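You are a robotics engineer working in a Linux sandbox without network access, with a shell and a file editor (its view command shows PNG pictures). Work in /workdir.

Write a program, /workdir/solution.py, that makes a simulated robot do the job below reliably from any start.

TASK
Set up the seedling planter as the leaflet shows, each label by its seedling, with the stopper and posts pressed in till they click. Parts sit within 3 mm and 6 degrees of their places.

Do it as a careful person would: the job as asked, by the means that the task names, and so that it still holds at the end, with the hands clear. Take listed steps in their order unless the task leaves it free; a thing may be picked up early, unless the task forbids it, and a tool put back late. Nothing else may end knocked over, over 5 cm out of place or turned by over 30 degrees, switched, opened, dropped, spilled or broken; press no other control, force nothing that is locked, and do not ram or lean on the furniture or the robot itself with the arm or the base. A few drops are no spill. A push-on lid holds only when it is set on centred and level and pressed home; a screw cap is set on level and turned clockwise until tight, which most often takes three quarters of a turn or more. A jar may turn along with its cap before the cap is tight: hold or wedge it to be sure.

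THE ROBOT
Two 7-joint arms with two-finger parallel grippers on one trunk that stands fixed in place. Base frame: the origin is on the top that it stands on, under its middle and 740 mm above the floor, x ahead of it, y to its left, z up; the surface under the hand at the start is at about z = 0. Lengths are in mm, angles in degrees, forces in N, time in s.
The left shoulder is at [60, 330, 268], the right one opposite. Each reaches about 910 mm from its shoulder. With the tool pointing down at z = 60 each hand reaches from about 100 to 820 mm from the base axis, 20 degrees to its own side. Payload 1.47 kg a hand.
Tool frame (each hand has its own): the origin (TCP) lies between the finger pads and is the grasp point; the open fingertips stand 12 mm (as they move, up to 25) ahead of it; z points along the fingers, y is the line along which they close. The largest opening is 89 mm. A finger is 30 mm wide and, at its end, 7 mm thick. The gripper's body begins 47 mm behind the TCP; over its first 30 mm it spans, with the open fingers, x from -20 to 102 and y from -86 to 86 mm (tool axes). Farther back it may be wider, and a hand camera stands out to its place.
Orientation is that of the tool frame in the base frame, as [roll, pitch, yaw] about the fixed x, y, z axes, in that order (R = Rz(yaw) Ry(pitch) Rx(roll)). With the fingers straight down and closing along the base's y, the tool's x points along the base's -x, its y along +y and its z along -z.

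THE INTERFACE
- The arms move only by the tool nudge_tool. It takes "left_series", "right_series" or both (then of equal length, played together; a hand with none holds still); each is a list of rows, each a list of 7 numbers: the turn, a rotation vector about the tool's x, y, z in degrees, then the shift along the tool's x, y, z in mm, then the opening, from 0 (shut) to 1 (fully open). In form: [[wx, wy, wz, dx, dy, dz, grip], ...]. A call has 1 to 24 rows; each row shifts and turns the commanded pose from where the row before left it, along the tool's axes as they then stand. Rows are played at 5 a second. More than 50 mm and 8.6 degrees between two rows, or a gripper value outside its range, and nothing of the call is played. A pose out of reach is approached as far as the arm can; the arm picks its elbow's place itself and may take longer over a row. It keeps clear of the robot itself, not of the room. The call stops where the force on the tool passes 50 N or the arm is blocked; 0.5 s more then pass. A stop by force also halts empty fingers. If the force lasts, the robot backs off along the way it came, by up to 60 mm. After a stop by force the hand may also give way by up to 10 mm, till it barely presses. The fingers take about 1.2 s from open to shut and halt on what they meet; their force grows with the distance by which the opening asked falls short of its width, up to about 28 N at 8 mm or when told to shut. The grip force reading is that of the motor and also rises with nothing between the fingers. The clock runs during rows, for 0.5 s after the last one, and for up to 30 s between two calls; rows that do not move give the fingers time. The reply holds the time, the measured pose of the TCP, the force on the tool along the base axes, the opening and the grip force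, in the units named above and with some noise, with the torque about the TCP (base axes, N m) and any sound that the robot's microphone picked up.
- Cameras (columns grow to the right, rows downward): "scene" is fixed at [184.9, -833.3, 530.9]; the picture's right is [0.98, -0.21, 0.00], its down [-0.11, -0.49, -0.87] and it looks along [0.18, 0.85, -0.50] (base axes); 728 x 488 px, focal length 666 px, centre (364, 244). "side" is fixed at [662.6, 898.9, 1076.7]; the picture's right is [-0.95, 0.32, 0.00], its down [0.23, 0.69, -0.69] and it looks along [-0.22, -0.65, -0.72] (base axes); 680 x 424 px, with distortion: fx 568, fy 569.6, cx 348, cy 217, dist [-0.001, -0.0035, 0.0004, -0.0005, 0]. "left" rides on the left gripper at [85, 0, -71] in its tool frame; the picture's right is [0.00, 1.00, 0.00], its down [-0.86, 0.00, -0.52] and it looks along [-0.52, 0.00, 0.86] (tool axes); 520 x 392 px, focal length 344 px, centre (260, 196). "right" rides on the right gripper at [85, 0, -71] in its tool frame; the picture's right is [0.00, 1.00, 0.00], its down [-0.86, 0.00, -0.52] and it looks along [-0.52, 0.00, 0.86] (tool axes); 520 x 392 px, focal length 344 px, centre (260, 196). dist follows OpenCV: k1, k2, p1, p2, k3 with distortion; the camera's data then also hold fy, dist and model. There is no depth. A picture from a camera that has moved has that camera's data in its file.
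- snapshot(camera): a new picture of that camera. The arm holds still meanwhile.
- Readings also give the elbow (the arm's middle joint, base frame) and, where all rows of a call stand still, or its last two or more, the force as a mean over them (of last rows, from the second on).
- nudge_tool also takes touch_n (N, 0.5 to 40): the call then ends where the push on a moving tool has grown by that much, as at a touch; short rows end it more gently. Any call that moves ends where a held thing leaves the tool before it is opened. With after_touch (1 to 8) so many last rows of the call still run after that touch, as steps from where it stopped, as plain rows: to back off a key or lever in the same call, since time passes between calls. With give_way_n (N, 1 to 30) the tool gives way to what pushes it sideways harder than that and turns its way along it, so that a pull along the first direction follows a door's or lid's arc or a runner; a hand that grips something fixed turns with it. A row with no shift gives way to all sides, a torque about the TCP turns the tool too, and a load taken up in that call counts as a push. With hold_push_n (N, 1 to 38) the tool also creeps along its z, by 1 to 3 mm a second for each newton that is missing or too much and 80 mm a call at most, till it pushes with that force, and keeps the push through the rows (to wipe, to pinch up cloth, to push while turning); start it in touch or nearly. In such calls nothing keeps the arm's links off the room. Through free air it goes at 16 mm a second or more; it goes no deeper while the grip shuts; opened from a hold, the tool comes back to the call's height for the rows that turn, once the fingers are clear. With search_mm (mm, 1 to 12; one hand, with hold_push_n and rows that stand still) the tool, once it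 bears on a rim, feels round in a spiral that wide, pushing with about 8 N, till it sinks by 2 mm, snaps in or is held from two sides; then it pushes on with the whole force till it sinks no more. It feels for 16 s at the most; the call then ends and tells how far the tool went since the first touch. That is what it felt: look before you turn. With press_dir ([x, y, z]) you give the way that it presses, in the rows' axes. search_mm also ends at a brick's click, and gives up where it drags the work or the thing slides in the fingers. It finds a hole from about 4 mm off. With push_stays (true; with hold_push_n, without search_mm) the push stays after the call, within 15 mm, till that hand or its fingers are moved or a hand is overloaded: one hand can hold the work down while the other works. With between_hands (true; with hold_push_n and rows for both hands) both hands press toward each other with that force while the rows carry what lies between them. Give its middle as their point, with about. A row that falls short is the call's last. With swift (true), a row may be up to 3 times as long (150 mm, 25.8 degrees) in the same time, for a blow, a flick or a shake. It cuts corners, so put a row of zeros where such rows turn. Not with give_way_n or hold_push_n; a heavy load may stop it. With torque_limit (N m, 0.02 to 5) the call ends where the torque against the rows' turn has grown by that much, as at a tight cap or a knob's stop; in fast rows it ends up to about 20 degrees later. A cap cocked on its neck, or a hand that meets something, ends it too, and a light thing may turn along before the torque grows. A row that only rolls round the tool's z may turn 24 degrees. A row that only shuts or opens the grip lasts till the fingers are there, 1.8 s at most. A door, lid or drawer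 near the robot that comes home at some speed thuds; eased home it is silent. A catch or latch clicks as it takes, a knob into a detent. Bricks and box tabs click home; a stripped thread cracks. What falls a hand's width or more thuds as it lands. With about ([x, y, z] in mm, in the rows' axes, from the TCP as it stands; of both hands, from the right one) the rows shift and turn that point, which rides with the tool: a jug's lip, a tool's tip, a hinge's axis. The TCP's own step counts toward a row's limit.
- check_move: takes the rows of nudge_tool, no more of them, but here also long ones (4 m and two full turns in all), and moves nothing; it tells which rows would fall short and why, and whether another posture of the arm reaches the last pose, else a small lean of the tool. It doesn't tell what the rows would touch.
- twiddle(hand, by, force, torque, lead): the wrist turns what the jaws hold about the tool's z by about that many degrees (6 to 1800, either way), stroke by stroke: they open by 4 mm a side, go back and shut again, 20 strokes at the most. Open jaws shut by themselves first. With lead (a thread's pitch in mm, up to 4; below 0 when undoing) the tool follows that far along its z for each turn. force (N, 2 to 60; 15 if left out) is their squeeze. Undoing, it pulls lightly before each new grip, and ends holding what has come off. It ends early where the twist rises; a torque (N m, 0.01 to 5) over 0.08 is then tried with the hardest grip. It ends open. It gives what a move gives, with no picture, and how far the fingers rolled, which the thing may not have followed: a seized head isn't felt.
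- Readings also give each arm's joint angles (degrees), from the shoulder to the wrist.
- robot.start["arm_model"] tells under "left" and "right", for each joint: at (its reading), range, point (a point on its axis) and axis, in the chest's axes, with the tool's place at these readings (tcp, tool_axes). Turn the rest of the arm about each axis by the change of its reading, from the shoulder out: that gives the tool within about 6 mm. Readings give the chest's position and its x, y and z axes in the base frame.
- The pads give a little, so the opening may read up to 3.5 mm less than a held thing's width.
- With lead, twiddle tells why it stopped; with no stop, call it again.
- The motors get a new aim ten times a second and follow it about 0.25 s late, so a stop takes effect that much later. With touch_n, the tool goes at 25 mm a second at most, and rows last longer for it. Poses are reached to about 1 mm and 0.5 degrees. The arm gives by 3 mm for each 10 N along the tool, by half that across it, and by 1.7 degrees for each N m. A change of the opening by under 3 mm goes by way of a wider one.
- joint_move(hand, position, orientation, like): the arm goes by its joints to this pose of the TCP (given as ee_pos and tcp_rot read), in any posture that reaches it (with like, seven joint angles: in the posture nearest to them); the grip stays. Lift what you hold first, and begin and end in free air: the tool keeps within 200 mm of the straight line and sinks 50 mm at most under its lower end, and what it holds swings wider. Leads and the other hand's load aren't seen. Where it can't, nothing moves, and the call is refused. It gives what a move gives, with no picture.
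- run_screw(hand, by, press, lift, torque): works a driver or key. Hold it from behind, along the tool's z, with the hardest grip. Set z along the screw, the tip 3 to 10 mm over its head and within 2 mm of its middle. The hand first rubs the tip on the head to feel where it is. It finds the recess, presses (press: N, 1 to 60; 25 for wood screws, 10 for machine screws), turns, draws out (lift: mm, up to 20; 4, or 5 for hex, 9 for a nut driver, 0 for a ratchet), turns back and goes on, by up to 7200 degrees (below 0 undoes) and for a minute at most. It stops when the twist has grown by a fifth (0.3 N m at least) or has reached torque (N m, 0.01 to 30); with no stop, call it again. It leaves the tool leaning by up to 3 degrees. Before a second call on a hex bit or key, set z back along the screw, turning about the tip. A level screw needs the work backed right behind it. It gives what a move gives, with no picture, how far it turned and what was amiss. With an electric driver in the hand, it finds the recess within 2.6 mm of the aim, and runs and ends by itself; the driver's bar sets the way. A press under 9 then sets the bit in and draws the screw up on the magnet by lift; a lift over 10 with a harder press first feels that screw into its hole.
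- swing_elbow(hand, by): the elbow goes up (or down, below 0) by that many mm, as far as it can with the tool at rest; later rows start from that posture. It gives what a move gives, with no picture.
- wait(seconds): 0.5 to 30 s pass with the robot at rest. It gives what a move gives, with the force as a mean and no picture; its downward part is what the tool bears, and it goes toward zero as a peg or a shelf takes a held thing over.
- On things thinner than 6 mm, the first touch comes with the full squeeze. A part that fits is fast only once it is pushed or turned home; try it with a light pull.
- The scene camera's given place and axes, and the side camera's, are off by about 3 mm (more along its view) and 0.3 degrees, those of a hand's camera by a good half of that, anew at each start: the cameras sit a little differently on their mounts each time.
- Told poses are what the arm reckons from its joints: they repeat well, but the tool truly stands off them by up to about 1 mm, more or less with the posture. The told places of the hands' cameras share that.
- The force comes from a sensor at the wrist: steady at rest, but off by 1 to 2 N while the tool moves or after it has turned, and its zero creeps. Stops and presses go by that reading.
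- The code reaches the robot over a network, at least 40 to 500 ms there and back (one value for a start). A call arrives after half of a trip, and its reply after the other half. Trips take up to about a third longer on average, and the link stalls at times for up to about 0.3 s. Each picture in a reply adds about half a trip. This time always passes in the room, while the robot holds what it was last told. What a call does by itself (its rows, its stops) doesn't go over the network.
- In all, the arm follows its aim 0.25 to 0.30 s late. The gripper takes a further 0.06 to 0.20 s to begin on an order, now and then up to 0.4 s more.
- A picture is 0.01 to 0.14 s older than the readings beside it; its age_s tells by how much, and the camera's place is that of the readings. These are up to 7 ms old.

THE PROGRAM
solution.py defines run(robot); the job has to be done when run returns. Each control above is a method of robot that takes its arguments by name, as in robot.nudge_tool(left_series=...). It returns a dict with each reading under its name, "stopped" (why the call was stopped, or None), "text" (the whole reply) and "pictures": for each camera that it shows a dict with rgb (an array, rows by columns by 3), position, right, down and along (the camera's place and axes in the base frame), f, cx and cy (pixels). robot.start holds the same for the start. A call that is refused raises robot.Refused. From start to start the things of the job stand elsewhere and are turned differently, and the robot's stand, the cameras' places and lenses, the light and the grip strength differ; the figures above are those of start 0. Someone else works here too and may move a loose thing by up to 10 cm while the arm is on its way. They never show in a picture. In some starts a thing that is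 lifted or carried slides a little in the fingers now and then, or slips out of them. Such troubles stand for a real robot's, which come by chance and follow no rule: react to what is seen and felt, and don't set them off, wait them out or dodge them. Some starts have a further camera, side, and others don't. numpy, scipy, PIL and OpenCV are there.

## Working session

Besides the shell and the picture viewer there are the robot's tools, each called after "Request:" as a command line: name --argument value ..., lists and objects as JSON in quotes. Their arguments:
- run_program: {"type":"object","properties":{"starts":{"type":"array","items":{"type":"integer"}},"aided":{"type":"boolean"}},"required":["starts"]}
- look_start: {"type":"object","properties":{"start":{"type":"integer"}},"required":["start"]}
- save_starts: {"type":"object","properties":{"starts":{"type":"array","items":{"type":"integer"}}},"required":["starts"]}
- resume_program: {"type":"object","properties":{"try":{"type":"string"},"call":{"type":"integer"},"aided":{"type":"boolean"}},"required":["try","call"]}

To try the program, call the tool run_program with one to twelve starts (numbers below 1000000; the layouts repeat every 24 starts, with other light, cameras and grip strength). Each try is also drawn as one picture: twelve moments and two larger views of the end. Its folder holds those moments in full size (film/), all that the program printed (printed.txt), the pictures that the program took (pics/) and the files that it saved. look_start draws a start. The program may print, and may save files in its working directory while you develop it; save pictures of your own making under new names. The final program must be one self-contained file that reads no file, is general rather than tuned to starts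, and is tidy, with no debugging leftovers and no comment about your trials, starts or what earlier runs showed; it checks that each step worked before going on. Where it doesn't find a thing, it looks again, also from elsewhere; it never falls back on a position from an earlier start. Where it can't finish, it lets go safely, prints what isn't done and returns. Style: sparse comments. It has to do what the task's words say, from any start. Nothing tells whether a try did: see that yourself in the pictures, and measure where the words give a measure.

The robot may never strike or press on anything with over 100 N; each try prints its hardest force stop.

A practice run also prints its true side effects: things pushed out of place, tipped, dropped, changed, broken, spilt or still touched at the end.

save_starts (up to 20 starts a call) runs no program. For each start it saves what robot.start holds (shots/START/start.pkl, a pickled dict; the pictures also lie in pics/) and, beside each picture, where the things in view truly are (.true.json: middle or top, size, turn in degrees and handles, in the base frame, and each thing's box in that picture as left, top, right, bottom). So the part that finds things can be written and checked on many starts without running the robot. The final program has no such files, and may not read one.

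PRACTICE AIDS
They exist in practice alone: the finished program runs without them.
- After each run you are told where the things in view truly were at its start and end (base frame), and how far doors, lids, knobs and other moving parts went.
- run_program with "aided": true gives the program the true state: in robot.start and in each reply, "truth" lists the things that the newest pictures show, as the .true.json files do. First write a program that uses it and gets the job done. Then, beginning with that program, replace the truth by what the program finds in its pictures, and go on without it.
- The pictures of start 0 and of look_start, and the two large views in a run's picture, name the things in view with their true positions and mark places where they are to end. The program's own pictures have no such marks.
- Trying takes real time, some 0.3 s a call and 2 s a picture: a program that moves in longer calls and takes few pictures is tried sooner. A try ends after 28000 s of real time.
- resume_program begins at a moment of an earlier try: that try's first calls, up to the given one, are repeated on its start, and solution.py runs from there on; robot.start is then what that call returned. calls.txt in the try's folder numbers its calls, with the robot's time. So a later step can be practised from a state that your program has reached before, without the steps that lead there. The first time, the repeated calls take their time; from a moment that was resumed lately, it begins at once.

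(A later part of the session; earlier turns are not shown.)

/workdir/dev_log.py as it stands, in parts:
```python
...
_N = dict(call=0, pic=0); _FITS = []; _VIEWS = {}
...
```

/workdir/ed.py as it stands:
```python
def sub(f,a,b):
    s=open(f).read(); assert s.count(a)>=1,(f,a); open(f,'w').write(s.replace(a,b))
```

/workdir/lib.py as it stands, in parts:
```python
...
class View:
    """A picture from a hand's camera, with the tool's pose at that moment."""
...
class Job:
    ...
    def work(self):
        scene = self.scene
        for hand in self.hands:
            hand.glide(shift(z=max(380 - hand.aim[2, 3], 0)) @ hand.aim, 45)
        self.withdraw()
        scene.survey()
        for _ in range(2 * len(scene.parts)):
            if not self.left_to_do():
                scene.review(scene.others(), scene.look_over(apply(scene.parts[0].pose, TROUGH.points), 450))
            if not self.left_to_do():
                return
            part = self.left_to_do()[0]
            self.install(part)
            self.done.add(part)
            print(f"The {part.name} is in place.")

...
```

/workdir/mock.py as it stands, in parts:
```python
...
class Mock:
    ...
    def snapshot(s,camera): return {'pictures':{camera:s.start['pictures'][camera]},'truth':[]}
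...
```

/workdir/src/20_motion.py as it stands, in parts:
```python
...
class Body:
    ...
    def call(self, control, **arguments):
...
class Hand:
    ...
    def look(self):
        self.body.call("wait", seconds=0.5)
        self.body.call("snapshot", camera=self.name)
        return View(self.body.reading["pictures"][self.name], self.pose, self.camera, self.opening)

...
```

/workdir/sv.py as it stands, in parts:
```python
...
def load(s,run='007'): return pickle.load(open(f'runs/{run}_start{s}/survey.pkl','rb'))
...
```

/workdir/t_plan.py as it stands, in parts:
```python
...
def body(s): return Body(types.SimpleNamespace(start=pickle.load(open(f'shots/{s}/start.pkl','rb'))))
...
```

```bash
cd /workdir && cat dev_log.py dev_drop.py st.py seg.sh rp.py
```

```text
import pickle, time, traceback, sys
np.set_printoptions(precision=2, suppress=True, linewidth=200)
_N = dict(call=0, pic=0); _FITS = []; _VIEWS = {}
def _logged(self, control, **a):
    hand = a.get('hand') or a.get('camera') or ('left' if 'left_series' in a else 'right' if 'right_series' in a else getattr(self, '_h', 'left'))
    self._h = hand
    opt = {k: v for k, v in a.items() if k not in ('hand', 'left_series', 'right_series', 'like', 'orientation', 'position', 'press_dir', 'seconds')}
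    rows = a.get(hand + '_series')
    what = f"{len(rows)}x{np.sum(rows, 0)[:6].round(1)} g{rows[-1][6] * 88.7:.0f}" if rows else np.round(a.get('position', []), 1)
    try:
        L = getattr(self.real, control)(**a)
    except self.real.Refused as e:
        print('  # REFUSED', control, hand, what, np.round(a.get('like', [])), e); raise
    _N['call'] += 1
    if control == 'snapshot' and 'heard' not in L['text']: return L
    extra = [l for l in L['text'].split('\n') if not l.startswith(('left_', 'right_', 'chest', 'clock')) and 'joints allow' not in l]
    print(f"  # {L['clock']} {control[:5]} {hand[0]} {what} {opt or ''} -> {L[hand + '_ee_pos']} {L[hand + '_tcp_rot']} F{L[hand + '_wrist_force']} T{L[hand + '_wrist_torque']} o{L[hand + '_opening']}/{L[hand + '_grasp_force']}", np.round(L[hand + '_joint angles']) if control == 'joint_move' else '', extra or '')
    return L
class _Proxy:
    def __init__(self, real): self.real, self.start, self.Refused, self._h = real, real.start, real.Refused, 'left'
    def __getattr__(self, control): return lambda **a: _logged(self, control, **a)
_KN = {id(v): k for k, v in list(globals().items()) if isinstance(v, Kind)}
_look = Hand.look
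def _look2(self):
    v = _look(self); _N['pic'] += 1; v.n = _N['pic']; v.hand = self.name; _VIEWS[v.n] = v; v.truth = self.body.reading.get('truth'); v.gap = self.opening; print('PIC', v.n, self.name, 'call', _N['call']); return v
Hand.look = _look2
_fit = fit_edges
def _pack(solids): return [(s.low, s.high, s.rounding, s.pose) for s in solids]
def fit_edges(kind, pose, views, spread, solids=(), frame=None):
    out = _fit(kind, pose, views, spread, solids, frame); who = sys._getframe(1).f_code.co_name
    if not who.startswith('search'):
        F = shift(*apply(pose, kind.middle)) if frame is None else frame; d = inverse(F) @ out[0] @ inverse(pose) @ F
        if who != 'review' or (out.shown > 12 and out.share < 0.5): print('FIT', len(_FITS), who, _KN[id(kind)], [v.n for v in views][:3], spread[0], place_of(d).round(1), turn_of(d).round(1), round(out.share, 2), out.found)
        _FITS.append(dict(kind=_KN[id(kind)], who=who, pose=pose, views=[v.n for v in views], screens=[_pack(v.screens) for v in views], spread=spread, solids=_pack(solids), frame=frame, out=tuple(out)))
    return out
def _searching(inner):
    def outer(thing, views, area, others, *more):
        out = inner(thing, views, area, others, *more)
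        print('SEARCH', len(_FITS), thing.name, [v.n for v in views][:3], round(out[0], 2), *([apply(out[1], thing.kind.middle).round(), round(yaw_of(out[1])), round(tilt_of(out[1]))] if out[0] else []),
              *{str((t['centre'], t['yaw'], t['tilt'])) for v in views for t in v.truth or () if more and t['name'].endswith(thing.name)})
        _FITS.append(dict(who=inner.__name__, name=thing.name, kind=_KN[id(thing.kind)], colour=thing.colour, more=more, area=area, views=[v.n for v in views], screens=[_pack(v.screens) for v in views], others=[(_KN[id(o.kind)], o.colour, o.pose) for o in others], out=out))
        return out
    return outer
search_standing, search_fallen = _searching(search_standing), _searching(search_fallen)
_lower = Job.lower
def _lower2(self, hand, goal, offset):
    print('LOWER', _KN[id(hand.held.kind)], hand.name, np.round(offset, 1), place_of(goal).round(1), 'tool', (place_of(goal @ inverse(hand.held.local)) + UP * hand.camera.table).round(1)); return _lower(self, hand, goal, offset)
Job.lower = _lower2
_plan = plan_carry
def plan_carry(hands, kind, pose, goal, solids):
    out = _plan(hands, kind, pose, goal, solids)
    print('PLAN', len(_FITS), _KN[id(kind)], *[s and f"{s.hand.name} c{s.cost:.0f} g{[g is s.grip for g in kind.holds].index(True)} w{s.grip.width} r{s.room:.0f} t{180 - tilt_of(s.tool):.0f}" for s in out])
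    _FITS.append(dict(who='plan', kind=_KN[id(kind)], pose=pose, goal=goal, solids=_pack(solids)))
    return out
_run = run
def run(robot):
    try: _run(_Proxy(robot))
    except Exception: print('EXC', traceback.format_exc())
    pickle.dump(dict(fits=_FITS, views={n: dict(hand=v.hand, tool=v.tool, mount=v.camera.mount, tint=v.camera.tint, gap=v.gap, truth=v.truth) for n, v in _VIEWS.items()}), open('log.pkl', 'wb'))
    print(' ' * 3000)
# dev only: opens the fingers during a carry to exercise the recovery; skips parts that fail
_D = dict(left=None, seen=set(), dice=None, skip=set())
_CHANCE = {DECK: .3, STOPPER: .5, CUP: .25, SEEDLING: .3, LABEL: .45, POST: .5, BAR: .5}
_grasp = Hand.grasp
def _grasp2(self, thing, width):
    _grasp(self, thing, width)
    if _D['dice'] is None: _D['dice'] = np.random.default_rng(int(abs(np.sum(self.body.robot.start['left_ee_pos']) * 10)))
    if thing not in _D['seen'] and _D['dice'].random() < _CHANCE[thing.kind]: _D['left'] = [int(_D['dice'].integers(1, 7)), self, thing]
    _D['seen'].add(thing)
Hand.grasp = _grasp2
_bcall = Body.call
def _bcall2(self, control, **a):
    if _D['left']:
        _D['left'][0] -= 1
        n, hand, thing = _D['left']
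        if n < 0 and hand.held:
            _D['left'] = None; g = min(1, (hand.opening + 14) / FULL_GAP); u = _D['dice'].uniform(.2, 1); rows = []
            if control == 'joint_move':
                way = (np.array(a['position']) - place_of(hand.pose)) * u; k = int(length(way) / 45) + 1
                rows = [[0, 0, 0, *map(float, way / k @ hand.pose[:3, :3]), 0] for _ in range(k)]
            elif control == 'nudge_tool' and hand.name + '_series' in a:
                rows = [list(r) for r in a[hand.name + '_series']]; rows = rows[:int(len(rows) * u) + 1]
            for r in rows[-2:]: r[6] = g
            self.robot.nudge_tool(**{hand.name + '_series': rows[:20] + [[0] * 6 + [g]] * 4})
            print('DROP', thing.name, control, place_of(hand.pose).round())
            self.reading = self.robot.wait(seconds=0.5)
            raise Lost(hand.let_go(), "slipped out")
    return _bcall(self, control, **a)
Body.call = _bcall2
_install, _left = Job.install, Job.left_to_do
def _install2(self, thing):
    try: _install(self, thing)
    except Exception as e:
        print('Stopping (dev skip)', e, '' if isinstance(e, Hopeless) else traceback.format_exc()); _D['skip'].add(thing)
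        for p in self.scene.parts:
            if p.base in _D['skip'] or (p.kind is BAR and thing.kind is POST): _D['skip'].add(p)
        self.withdraw()
Job.install = _install2
Job.left_to_do = lambda self: [p for p in _left(self) if p not in _D['skip']]
import sys,re,glob
# st.py runprefix : per start, each lowering (heights at stops), troubles
for f in sorted(sum((glob.glob(f'runs/{p}*/printed.txt') for p in sys.argv[1:]),[])):
    out=[]; z=None
    for l in open(f):
        if l.startswith('LOWER'): z=float(re.findall(r'[-\d.]+',l)[-1]); out.append(' '+l.split()[1][:3].lower())
        elif z is not None and ('touch_n' in l or 'hold_push' in l) and '->' in l:
            out.append(('p' if 'hold_push' in l else ':')+'%.0f'%(float(re.search(r'-> \[(.*?)\]',l).group(1).split(',')[2])-z)+'*'*('snap' in l))
        elif l.startswith('FIT') and ' check ' in l: z=None
        elif l.startswith(('Setting','Stopping','EXC','DROP')): z=None; out.append(' <'+re.sub(r'Setting the |the (left|right) (hand|arm) was stopped.*?hand\): |the ','',l.strip())[:46]+'>')
        elif l.startswith('SEARCH') and int(l.split()[1])>14: out.append(' S%s=%s'%(l.split()[1],re.search(r'\] ([\d.]+)',l).group(1)))
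        elif 'REFUSED' in l: out.append('R')
        elif 'hand_over' in l: out.append('H')
    print(f.split('/')[1][4:],''.join(out).replace(':-0',':0')[:900])
#!/bin/bash
# seg.sh run from to [regex] [width]
sed -n "/$2/,/$3/{p;/$3/q}" runs/$1/printed.txt > /tmp/seg.txt; python3 lg.py /tmp/seg.txt "${4:-.}" ${5:-170}
from data import *
import glob,json,lib
def unpack(S): return [Solid(*s) for s in S]
class Run:
    def __init__(s,name):
        s.dir=glob.glob(f'/workdir/runs/*{name}')[-1] if '_' in name else sorted(glob.glob(f'/workdir/runs/*start{name}'))[-1]; s.log=pickle.load(open(s.dir+'/log.pkl','rb')); s.fits=s.log['fits']
        s.files=[f for f in sorted(glob.glob(s.dir+'/pics/*.png'),key=lambda f:int(f.split('/')[-1].split('_')[0])) if '/000_' not in f]
    def view(s,n,screens=None):
        m=s.log['views'][n]; f=s.files[n-1]; pic=json.load(open(f[:-3]+'json')); pic['rgb']=cv2.imread(f)[:,:,::-1]
        c=Camera(); c.mount,c.tint=m['mount'],m['tint']; v=View(pic,m['tool'],c,m.get('gap',88)); v.tool=m['tool']; v.n=n; v.truth=m.get('truth')
        if screens is not None: v.screens=unpack(screens)
        return v
    def views(s,i): F=s.fits[i]; return [s.view(n,sc) for n,sc in zip(F['views'],F['screens'])]
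    def args(s,i): F=s.fits[i]; return [getattr(lib,F['kind']),F['pose'],s.views(i),F['spread'],unpack(F['solids']),F['frame']]
    def sargs(s,i):
        F=s.fits[i]; O=[]
        for k,c,p in F['others']: O.append(Thing(k,getattr(lib,k),c)); O[-1].local=p
        return [Thing('x',getattr(lib,F['kind']),F['colour']),s.views(i),F['area'],O,*F.get('more',[])]
    def show(s,i,size=400,**k):
        F=s.fits[i]; p=F['out'][1] if F['who'].startswith('search') else F['out'][0]
        return [draw(v,getattr(lib,F['kind']),p,unpack(F.get('solids',[])),size,**k) for v in s.views(i)[:3]]
```

```bash
cd /workdir && cat > /tmp/e.py <<'EOF'
from ed import sub
sub('src/20_motion.py','''        self.body.call("snapshot", camera=self.name)
        return View(self.body.reading["pictures"][self.name], self.pose, self.camera, self.opening)''','''        picture = self.body.robot.snapshot(camera=self.name)["pictures"][self.name]
        return View(picture, self.pose, self.camera, self.opening)''')
sub('dev_log.py',"    if control == 'snapshot' and 'heard' not in L['text']: return L","    if control == 'snapshot':\n        _N['truth'] = L.get('truth')\n        if 'heard' in L['text']: print('SNAPSHOT', L['text'])\n        return L")
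sub('dev_log.py',"v.truth = self.body.reading.get('truth')","v.truth = _N.get('truth')")
EOF
PYTHONPATH=. python3 /tmp/e.py && ./build.sh dev_log.py dev_drop.py && cat lg.py data.py ed.py build.sh; python3 -c "
import json;print(json.load(open('shots/0/pics/000_scene.true.json')) if 0 else '')"; ls shots/0 shots/0/pics; head -c 600 shots/0/pics/000_scene.true.json
```

```text
import sys,re
# lg.py file regex : compact call log lines
for l in open(sys.argv[1]):
    if not re.search(sys.argv[2],l): continue
    l=re.sub(r"'press_dir': \[[^\]]*\]|; the commanded pose is now the measured one|\((left|right) hand\)|[{}']|nudge |3x\[0. 0. 0. 0. 0. 0.\]|topped in row \d+|the force on the tool changed by as much as was asked; the commanded pose now lies on the rows. line as far along as the tool got",'',l)
    l=re.sub(r'-?0\.(?=[ \]])','0',l); print(re.sub(r' +',' ',l.replace(',','')).strip()[:int(sys.argv[3]) if len(sys.argv)>3 else 400])
from lib import *
import pickle,os,time
from mont import mont
np.set_printoptions(precision=2,suppress=True,linewidth=170)
exec(open('dev_truth.py').read())
RUNS=['007_start%d'%s for s in(5,7,10,16,19,20,21,23)]+['008_start%d'%s for s in(0,1,14)]
def told(pic):
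    T=shift(*pic['position']); T[:3,:3]=Rotation.from_matrix(np.array([pic['right'],pic['down'],pic['along']]).T).as_matrix(); return T
HANDS=('left','right'); SIDE=dict(left=1,right=-1)
def views(run):
    d=pickle.load(open(f'runs/{run}/survey.pkl','rb')); out=[]; cal=pickle.load(open(f'runs/{run}/cal.pkl','rb'))
    for h in HANDS:
        cam=Camera(); cam.mount,cam.table=cal[h]; vs=[]
        for s in d['shots']:
            if s['hand']==h:
                v=View(s['pic'],shift(z=-cam.table)@s['pose'],cam,s['gap']); v.tag=s.get('tag','survey'); v.hand=h; v.truth=s['truth']; v.joints=s['joints']; vs.append(v)
        cam.tint=np.median([v.grey/v.grey[1] for v in vs if v.tag=='survey'],0); out+=vs
    return out
def all_true(VS): return true_things({(t['name'],tuple(np.round(np.array(t['centre'])/3))):t for s in VS for t in s.truth}.values())
def six(T): return np.r_[place_of(T),turn_of(T)]
def draw(v,kind,pose,solids=(),size=480,pad=12,box=None,gamma=.8):
    P=kind.visible_edges(pose,v,solids); uv=v.project(P)
    if box is None:
        if not len(P): return np.zeros((size,size,3),np.uint8)
        lo,hi=uv.min((0,1))-pad,uv.max((0,1))+pad; c=(lo+hi)/2; w=(hi-lo).max()
    else: c,w=np.array(box[:2]),box[2]
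    k=size/w; g=(np.arange(size)-size/2)/k
    im=(255*(sample(v.rgb,np.stack(np.meshgrid(g+c[0],g+c[1]),-1)).clip(0,255)/255)**gamma).astype(np.uint8)[:,:,::-1].copy()
    for p in ((uv-c)*k+size/2)[:,1::2].reshape(-1,2): cv2.circle(im,tuple(np.rint(p*8).astype(int).tolist()),6,(255,255,0),-1,cv2.LINE_AA,3)
    return im
NAMES=['planter deck','filler stopper']+['net cup']*3+[n+' seedling' for n in BEDS]+[n+' label' for n in BEDS]+['lamp post']*2+['grow light bar']
def target(v,name=None):
    T=true_things(v.truth); name=name or NAMES[int(v.tag.split()[0])]
    c=[t for t in T if t.name==name]
    if not c: return None,None
    t=min(c,key=lambda t:length(place_of(t.pose)[:2]-place_of(v.tool)[:2]))
    return t,[s for o in T if o is not t for s in o.solids()]
def sub(f,a,b):
    s=open(f).read(); assert s.count(a)>=1,(f,a); open(f,'w').write(s.replace(a,b))
#!/bin/bash
cd /workdir; python3 - "$@" <<'P'
import sys,glob
parts=[open(f).read().strip('\n') for f in sorted(glob.glob('src/[0-9]*.py'))]
open('lib.py','w').write('\n\n\n'.join(parts)+'\n')
parts+=[open(f).read().strip('\n') for f in sys.argv[1:]]
open('solution.py','w').write('\n\n\n'.join(parts)+'\n')
P
python3 -m py_compile solution.py

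shots/0:
pics
start.pkl

shots/0/pics:
000_left.json
000_left.png
000_left.true.json
000_right.json
000_right.png
000_right.true.json
000_scene.json
000_scene.png
000_scene.true.json
000_side.json
000_side.png
000_side.true.json
{"time_s": 0.0, "things": [{"name": "planter trough", "centre": [345.0, 38.0, 38.0], "size": [344.0, 116.0, 76.0], "yaw": -95.0, "tilt": 0, "foot_top_z": [0.0, 76.0], "box": [299, 162, 403, 320]}, {"name": "planter deck", "centre": [492.0, 318.0, 11.0], "size": [282.0, 100.0, 22.0], "yaw": -2.0, "tilt": 0, "foot_top_z": [0.0, 22.0], "box": [316, 154, 469, 185]}, {"name": "net cup", "centre": [485.0, 48.0, 26.0], "size": [53.0, 53.0, 52.0], "yaw": 75.0, "tilt": 0, "foot_top_z": [0.0, 52.0], "box": [414, 204, 448, 247]}, {"name": "basil seedling", "centre": [276.0, -304.0, 44.0], "size": [32.0, 
```

Request:
run_program --starts '[0,14]' --aided true

```text
start 0: the program ran to its end; ended at 2230 s after 1416 calls; force stops 0; side effects: none; picture: runs/013_start0/film.png
truly, at the start (base frame, mm): planter trough middle [345.0, 38.0, 38.0], turned -95.0 degrees; planter deck middle [492.0, 318.0, 11.0], turned -2.0 degrees; net cup middle [485.0, 48.0, 26.0], turned 75.0 degrees; basil seedling middle [276.0, -304.0, 44.0], turned 119.0 degrees; basil label middle [435.0, -376.0, 26.0], turned -90.0 degrees; net cup middle [198.0, -191.0, 26.0], turned 169.0 degrees; radish seedling middle [362.0, -389.0, 44.0], turned -13.0 degrees; radish label middle [436.0, -216.0, 26.0], turned -90.0 degrees; net cup middle [531.0, -228.0, 26.0], turned 79.0 degrees; squash seedling middle [266.0, -215.0, 44.0], turned -92.0 degrees; squash label middle [435.0, -296.0, 26.0], turned -90.0 degrees; grow light bar middle [191.0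, 53.0, 10.0], turned -94.0 degrees; filler stopper middle [254.0, 402.0, 12.0], turned -116.0 degrees; lamp post middle [358.0, 447.0, 95.0], turned -84.0 degrees; lamp post middle [423.0, 454.0, 95.0], turned -84.0 degrees; leaflet middle [689.0, -20.0, 133.0], turned -87.0 degrees
truly, at the end (base frame, mm): planter trough middle [345.0, 38.0, 38.0], turned -95.0 degrees; planter deck middle [346.0, 38.0, 69.0], turned -95.0 degrees; net cup middle [354.0, -16.0, 54.0], turned 70.0 degrees; basil seedling middle [365.0, 132.0, 76.0], turned 114.0 degrees; basil label middle [316.0, 137.0, 88.0], turned -95.0 degrees; net cup middle [360.0, 59.0, 54.0], turned 148.0 degrees; radish seedling middle [360.0, 60.0, 76.0], turned 81.0 degrees; radish label middle [310.0, 63.0, 88.0], turned -96.0 degrees; net cup middle [365.0, 133.0, 54.0], turned 71.0 degrees; squash seedling middle [355.0, -16.0, 76.0], turned -82.0 degrees; squash label middle [304.0, -12.0, 88.0], turned -95.0 degrees; grow light bar middle [191.0, 53.0, 10.0], turned -94.0 degrees; filler stopper middle [586.0, -126.0, 13.0], turned 174.0 degrees; lamp post middle [358.0, 194.0, 151.0], turned 10.0 degrees; lamp post middle [333.0, -119.0, 151.0], turned -143.0 degrees

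start 14: the program ran to its end; ended at 1074 s after 659 calls; force stops 0; side effects: planter stopper on the floor; picture: runs/013_start14/film.png
truly, at the start (base frame, mm): planter trough middle [344.0, -97.0, 38.0], turned -90.0 degrees; planter deck middle [395.0, 166.0, 11.0], turned 4.0 degrees; net cup middle [144.0, -114.0, 26.0], turned 137.0 degrees; basil seedling middle [338.0, -399.0, 44.0], turned -51.0 degrees; basil label middle [434.0, -540.0, 26.0], turned -96.0 degrees; net cup middle [460.0, -231.0, 26.0], turned -143.0 degrees; radish seedling middle [296.0, -504.0, 44.0], turned -22.0 degrees; radish label middle [452.0, -380.0, 26.0], turned -96.0 degrees; net cup middle [174.0, -428.0, 26.0], turned 44.0 degrees; squash seedling middle [331.0, -311.0, 44.0], turned 103.0 degrees; squash label middle [443.0, -460.0, 26.0], turned -96.0 degrees; grow light bar middle [243.0, -149.0, 10.0], turned -90.0 degrees; filler stopper middle [387.0, 377.0, 12.0], turned 155.0 degrees; lamp post middle [387.0, 295.0, 95.0], turned -103.0 degrees; lamp post middle [450.0, 280.0, 95.0], turned -103.0 degrees; label holder middle [443.0, -460.0, 9.0], turned -96.0 degrees
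truly, at the end (base frame, mm): planter trough middle [344.0, -97.0, 38.0], turned -90.0 degrees; planter deck middle [344.0, -97.0, 69.0], turned -90.0 degrees; net cup middle [356.0, 0.0, 54.0], turned -177.0 degrees; basil seedling middle [357.0, 0.0, 76.0], turned 69.0 degrees; basil label middle [306.0, 0.0, 88.0], turned -90.0 degrees; net cup middle [356.0, -150.0, 54.0], turned -144.0 degrees; radish seedling middle [356.0, -75.0, 76.0], turned 113.0 degrees; radish label middle [306.0, -75.0, 88.0], turned -90.0 degrees; net cup middle [357.0, -75.0, 54.0], turned 89.0 degrees; squash seedling middle [356.0, -150.0, 76.0], turned 73.0 degrees; squash label middle [306.0, -150.0, 88.0], turned -90.0 degrees; grow light bar middle [243.0, -149.0, 10.0], turned -90.0 degrees; filler stopper middle [594.0, 949.0, -727.0], turned 106.0 degrees; lamp post middle [357.0, 281.0, 28.0], turned -173.0 degrees; lamp post middle [344.0, -254.0, 151.0], turned -90.0 degrees
```

```bash
cd /workdir; for s in 0 14; do echo == $s; grep -E '^(Setting|Stopping|EXC|DROP|PLAN|The |Not|SEARCH (1[5-9]|[2-9][0-9]|[0-9]{3}))' runs/013_start$s/printed.txt | cut -c1-150 | sed 's/Setting the //; s/ is in place//' | head -120; done
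```

```text
== 0
PLAN 15 DECK left c4 g0 w14 r48 t0 left c4 g0 w14 r42 t0
The deck.
PLAN 24 STOPPER left c15 g1 w26 r8 t15 left c10 g1 w26 r14 t15
DROP stopper wait [348. -79. 156.]
stopper: the stopper slipped out.
SEARCH 27 stopper [23, 24, 25] 1.59 [ 586. -128.   17.] 25 156 ([586.0, -126.0, 13.0], 174.0, 90)
SEARCH 28 stopper [26, 27, 28] 1.42 [ 587. -127.   14.] -176 13 ([586.0, -126.0, 13.0], 174.0, 90)
PLAN 46 STOPPER right c21 g1 w26 r1 t2 right c10 g1 w26 r10 t15
stopper: the stopper is not where it was.
SEARCH 49 stopper [30, 31, 32] 1.53 [ 587. -129.   16.] 74 172 ([586.0, -126.0, 13.0], 174.0, 90)
SEARCH 50 stopper [33, 34, 35] 1.39 [ 587. -128.   13.] 177 13 ([586.0, -126.0, 13.0], 174.0, 90)
PLAN 68 STOPPER None None
Stopping (dev skip) no hand has room to take the stopper 
The stopper.
PLAN 69 CUP right c3 g0 w52 r56 t0 right c7 g0 w52 r6 t0
net cup: the net cup is not where it was.
SEARCH 73 net cup [38, 39, 40] 1.73 [ 509. -295.   27.] 99 1 ([507.0, -295.0, 26.0], 80.0, 0) ([485.0, 48.0, 26.0], 75.0, 0) ([198.0, -191.0, 26.0], 1
SEARCH 74 net cup [41, 42, 43] 1.77 [ 508. -295.   26.] -72 1 ([507.0, -295.0, 26.0], 80.0, 0) ([485.0, 48.0, 26.0], 75.0, 0) ([198.0, -191.0, 26.0], 
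PLAN 92 CUP right c4 g0 w52 r54 t1 right c7 g0 w52 r6 t0
The net cup.
PLAN 100 CUP right c12 g1 w52 r25 t15 right c10 g1 w52 r9 t15
The net cup.
PLAN 108 CUP left c3 g0 w52 r63 t0 left c7 g0 w52 r6 t0
The net cup.
PLAN 116 SEEDLING right c8 g0 w32 r52 t0 right c4 g0 w32 r41 t0
The basil seedling.
PLAN 126 SEEDLING right c4 g0 w32 r74 t0 right c4 g0 w32 r41 t0
DROP radish seedling wait [359.  60. 205.]
radish seedling: the radish seedling slipped out.
SEARCH 129 radish seedling [62, 63, 64] 1.07 [360.  60.  74.] -95 1 ([360.0, 60.0, 76.0], 81.0, 0)
SEARCH 130 radish seedling [65, 66, 67] 1.03 [360.  60.  74.] -95 1 ([360.0, 60.0, 76.0], 81.0, 0)
SEARCH 138 stopper [62, 63, 64] 1.37 [ 586. -127.   13.] -22 28 ([586.0, -126.0, 13.0], 174.0, 90)
SEARCH 139 stopper [68, 69, 70] 1.47 [ 587. -128.   11.] -129 5 ([586.0, -126.0, 13.0], 174.0, 90)
The radish seedling.
PLAN 150 SEEDLING right c6 g0 w32 r61 t0 right c4 g0 w32 r41 t0
The squash seedling.
PLAN 160 LABEL right c5 g1 w4 r43 t0 right c7 g1 w4 r13 t0
basil label: it does not go in.
The basil label.
PLAN 195 LABEL right c4 g1 w4 r43 t0 right c7 g1 w4 r13 t0
radish label: it does not go in.
The radish label.
PLAN 214 LABEL right c4 g1 w4 r43 t0 right c7 g1 w4 r13 t0
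DROP squash label nudge_tool [ 436. -298.   69.]
squash label: the squash label slipped out.
SEARCH 219 squash label [101, 102, 103] 1.44 [ 436. -297.   26.] -90 1 ([435.0, -296.0, 26.0], -90.0, 0)
SEARCH 220 squash label [104, 105, 106] 1.33 [ 436. -296.   25.] -90 1 ([435.0, -296.0, 26.0], -90.0, 0)
PLAN 238 LABEL right c4 g1 w4 r42 t1 right c7 g1 w4 r13 t0
squash label: it does not go in.
The squash label.
PLAN 253 POST left c4 g0 w16 r43 t0 left c4 g0 w16 r80 t0
DROP post joint_move [422. 454. 265.]
post: the post slipped out.
SEARCH 258 post [116, 117, 118] 1.03 [465. 290.  10.] -75 89 ([358.0, 447.0, 95.0], -84.0, 0) ([465.0, 290.0, 8.0], -165.0, 90)
SEARCH 259 post [119, 120, 121] 1.12 [464. 290.   8.] 105 90 ([358.0, 447.0, 95.0], -84.0, 0) ([465.0, 290.0, 8.0], -165.0, 90)
PLAN 277 POST left c4 g5 w16 r38 t0 right c3 g0 w16 r80 t0
PLAN 293 POST right c3 g0 w16 r80 t0 right c3 g0 w16 r80 t0
PLAN 305 POST right c3 g0 w16 r80 t0 right c3 g0 w16 r80 t0
post: it does not go in.
post: the post was laid down for a better grip.
SEARCH 341 post [153, 154, 155] 1.23 [ 321. -239.   87.] -80 0 ([358.0, 447.0, 95.0], -84.0, 0) ([320.0, -239.0, 87.0], 67.0, 180)
SEARCH 342 post [156, 157, 158] 1.24 [ 321. -239.   87.] -80 0 ([358.0, 447.0, 95.0], -84.0, 0) ([320.0, -239.0, 87.0], 67.0, 180)
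PLAN 360 POST right c4 g0 w16 r80 t0 right c3 g0 w16 r80 t0
PLAN 370 POST right c3 g0 w16 r80 t0 right c3 g0 w16 r80 t0
PLAN 382 POST right c3 g0 w16 r80 t0 right c3 g0 w16 r80 t0
PLAN 394 POST right c3 g0 w16 r80 t0 right c3 g0 w16 r80 t0
PLAN 406 POST right c3 g0 w16 r80 t0 right c3 g0 w16 r80 t0
post: the post was laid down for a better grip.
SEARCH 411 post [181, 182, 183] 1.25 [ 320. -239.   87.] -80 0 ([358.0, 447.0, 95.0], -84.0, 0) ([319.0, -239.0, 87.0], 111.0, 180)
SEARCH 412 post [184, 185, 186] 1.24 [ 320. -239.   87.] -80 0 ([358.0, 447.0, 95.0], -84.0, 0) ([319.0, -239.0, 87.0], 111.0, 180)
PLAN 430 POST right c4 g0 w16 r80 t0 right c3 g0 w16 r80 t0
PLAN 440 POST right c3 g0 w16 r80 t0 right c3 g0 w16 r80 t0
PLAN 452 POST right c3 g0 w16 r80 t0 right c3 g0 w16 r80 t0
PLAN 464 POST right c3 g0 w16 r80 t0 right c3 g0 w16 r80 t0
Stopping (dev skip) the post could not be set 
The post.
PLAN 476 POST left c3 g0 w16 r80 t0 left c3 g0 w16 r80 t0
DROP post nudge_tool [358. 194. 282.]
post: the post slipped out.
SEARCH 484 post [210, 211, 212] 1.04 [347. 377.   7.] 168 90 ([348.0, 377.0, 8.0], -101.0, 90) ([333.0, -119.0, 151.0], -143.0, 180)
SEARCH 485 post [213, 214, 215] 1.13 [347. 377.   8.] 168 90 ([348.0, 377.0, 8.0], -101.0, 90) ([333.0, -119.0, 151.0], -143.0, 180)
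PLAN 503 POST left c7 g7 w16 r15 t0 right c5 g0 w16 r80 t0
The post.
SEARCH 524 stopper [224, 225, 226] 1.4 [ 584. -126.   16.] -66 129 ([586.0, -126.0, 13.0], 174.0, 90)
SEARCH 525 stopper [227, 228, 229] 1.5 [ 587. -129.   15.] 71 172 ([586.0, -126.0, 13.0], 174.0, 90)
The planter is set up.
== 14
PLAN 15 DECK left c12 g4 w14 r11 t0 left c8 g4 w14 r42 t0
The deck.
PLAN 24 STOPPER left c6 g5 w16 r23 t0 right c6 g0 w26 r13 t0
DROP stopper joint_move [387. 377. 280.]
stopper: the stopper slipped out.
SEARCH 29 stopper [24, 25, 26] 0.0 ([594.0, 949.0, -727.0], 106.0, 90)
SEARCH 30 stopper [27, 28, 29] 0.0 ([594.0, 949.0, -727.0], 106.0, 90)
SEARCH 31 stopper [30, 31, 32] 0.4 [676. 210.  14.] -101 134 ([594.0, 949.0, -727.0], 106.0, 90)
SEARCH 32 stopper [33, 34, 35] 0.0 ([594.0, 949.0, -727.0], 106.0, 90)
SEARCH 33 stopper [36, 37, 38] 0.0 ([594.0, 949.0, -727.0], 106.0, 90)
SEARCH 34 stopper [39, 40, 41] 0.0 ([594.0, 949.0, -727.0], 106.0, 90)
SEARCH 35 stopper [42, 43, 44] 0.0 ([594.0, 949.0, -727.0], 106.0, 90)
SEARCH 36 stopper [45, 46, 47] 0.0 ([594.0, 949.0, -727.0], 106.0, 90)
SEARCH 37 stopper [48, 49, 50] 0.0 ([594.0, 949.0, -727.0], 106.0, 90)
Stopping (dev skip) the stopper cannot be found 
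The stopper.
PLAN 38 CUP left c6 g0 w52 r73 t0 left c7 g0 w52 r6 t0
The net cup.
PLAN 46 CUP right c14 g1 w52 r43 t15 right c10 g1 w52 r9 t15
The net cup.
PLAN 54 CUP right c4 g0 w52 r42 t0 right c7 g0 w52 r6 t0
The net cup.
PLAN 62 SEEDLING right c5 g0 w32 r55 t0 right c4 g0 w32 r41 t0
The basil seedling.
PLAN 72 SEEDLING right c4 g0 w32 r80 t0 right c4 g0 w32 r40 t0
The radish seedling.
PLAN 82 SEEDLING right c7 g0 w32 r26 t0 right c4 g0 w32 r40 t0
DROP squash seedling nudge_tool [ 356. -150.  205.]
squash seedling: the squash seedling slipped out.
SEARCH 89 squash seedling [74, 75, 76] 1.0 [ 357. -151.   74.] -90 1 ([356.0, -151.0, 76.0], 73.0, 0)
SEARCH 90 squash seedling [77, 78, 79] 1.05 [ 357. -151.   74.] -90 1 ([356.0, -151.0, 76.0], 73.0, 0)
The squash seedling.
PLAN 108 LABEL right c5 g1 w4 r43 t0 right c8 g1 w4 r13 t0
The basil label.
PLAN 118 LABEL right c4 g1 w4 r43 t0 right c8 g1 w4 r13 t0
DROP radish label wait [308. -75. 171.]
radish label: the radish label slipped out.
SEARCH 123 radish label [86, 87, 88] 1.29 [307. -75.  88.] -89 0 ([306.0, -75.0, 88.0], -90.0, 0)
SEARCH 124 radish label [89, 90, 91] 1.32 [306. -75.  88.] -89 1 ([306.0, -75.0, 88.0], -90.0, 0)
The radish label.
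PLAN 142 LABEL right c4 g1 w4 r43 t0 right c8 g1 w4 r13 t0
DROP squash label wait [ 307. -150.  132.]
squash label: the squash label slipped out.
SEARCH 150 squash label [95, 96, 97] 1.08 [ 307. -150.   88.] -89 0 ([306.0, -150.0, 88.0], -90.0, 0)
SEARCH 151 squash label [98, 99, 100] 1.05 [ 307. -150.   88.] -90 1 ([306.0, -150.0, 88.0], -90.0, 0)
The squash label.
PLAN 169 POST left c15 g2 w16 r8 t15 left c10 g2 w16 r80 t15
The post.
PLAN 179 POST left c14 g2 w16 r9 t15 left c8 g2 w16 r80 t15
DROP post joint_move [388. 298. 490.]
post: the post slipped out.
SEARCH 184 post [107, 108, 109] 1.13 [359. 279.  26.] 96 93 ([344.0, -254.0, 151.0], -90.0, 0) ([357.0, 281.0, 28.0], -173.0, 90)
SEARCH 185 post [110, 111] 1.23 [359. 280.  29.] -83 89 ([344.0, -254.0, 151.0], -90.0, 0) ([357.0, 281.0, 28.0], -173.0, 90)
SEARCH 193 stopper [107, 108, 109] 0.0 ([594.0, 949.0, -727.0], 106.0, 90)
PLAN 204 POST left c8 g60 w16 r6 t1 None
post: the left arm finds no way to [351. 341. 141.].
PLAN 205 POST left c10 g23 w16 r12 t31 None
post: the left arm finds no way to [364. 237. 137.].
PLAN 206 POST right c10 g23 w16 r12 t31 None
post: the post is not where it was.
post: the right arm finds no way to [ 240. -720.  420.].
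post: the right arm finds no way to [ 240. -720.  420.].
post: the right arm finds no way to [ 240. -720.  420.].
post: the right arm finds no way to [ 240. -720.  420.].
post: the right arm finds no way to [ 240. -720.  420.].
post: the right arm finds no way to [ 240. -720.  420.].
post: the right arm finds no way to [ 240. -720.  420.].
post: the right arm finds no way to [ 240. -720.  420.].
post: the right arm finds no way to [ 240. -720.  420.].
post: the right arm finds no way to [ 240. -720.  420.].
Stopping (dev skip) the post could not be set 
The post.
The planter is set up.
```

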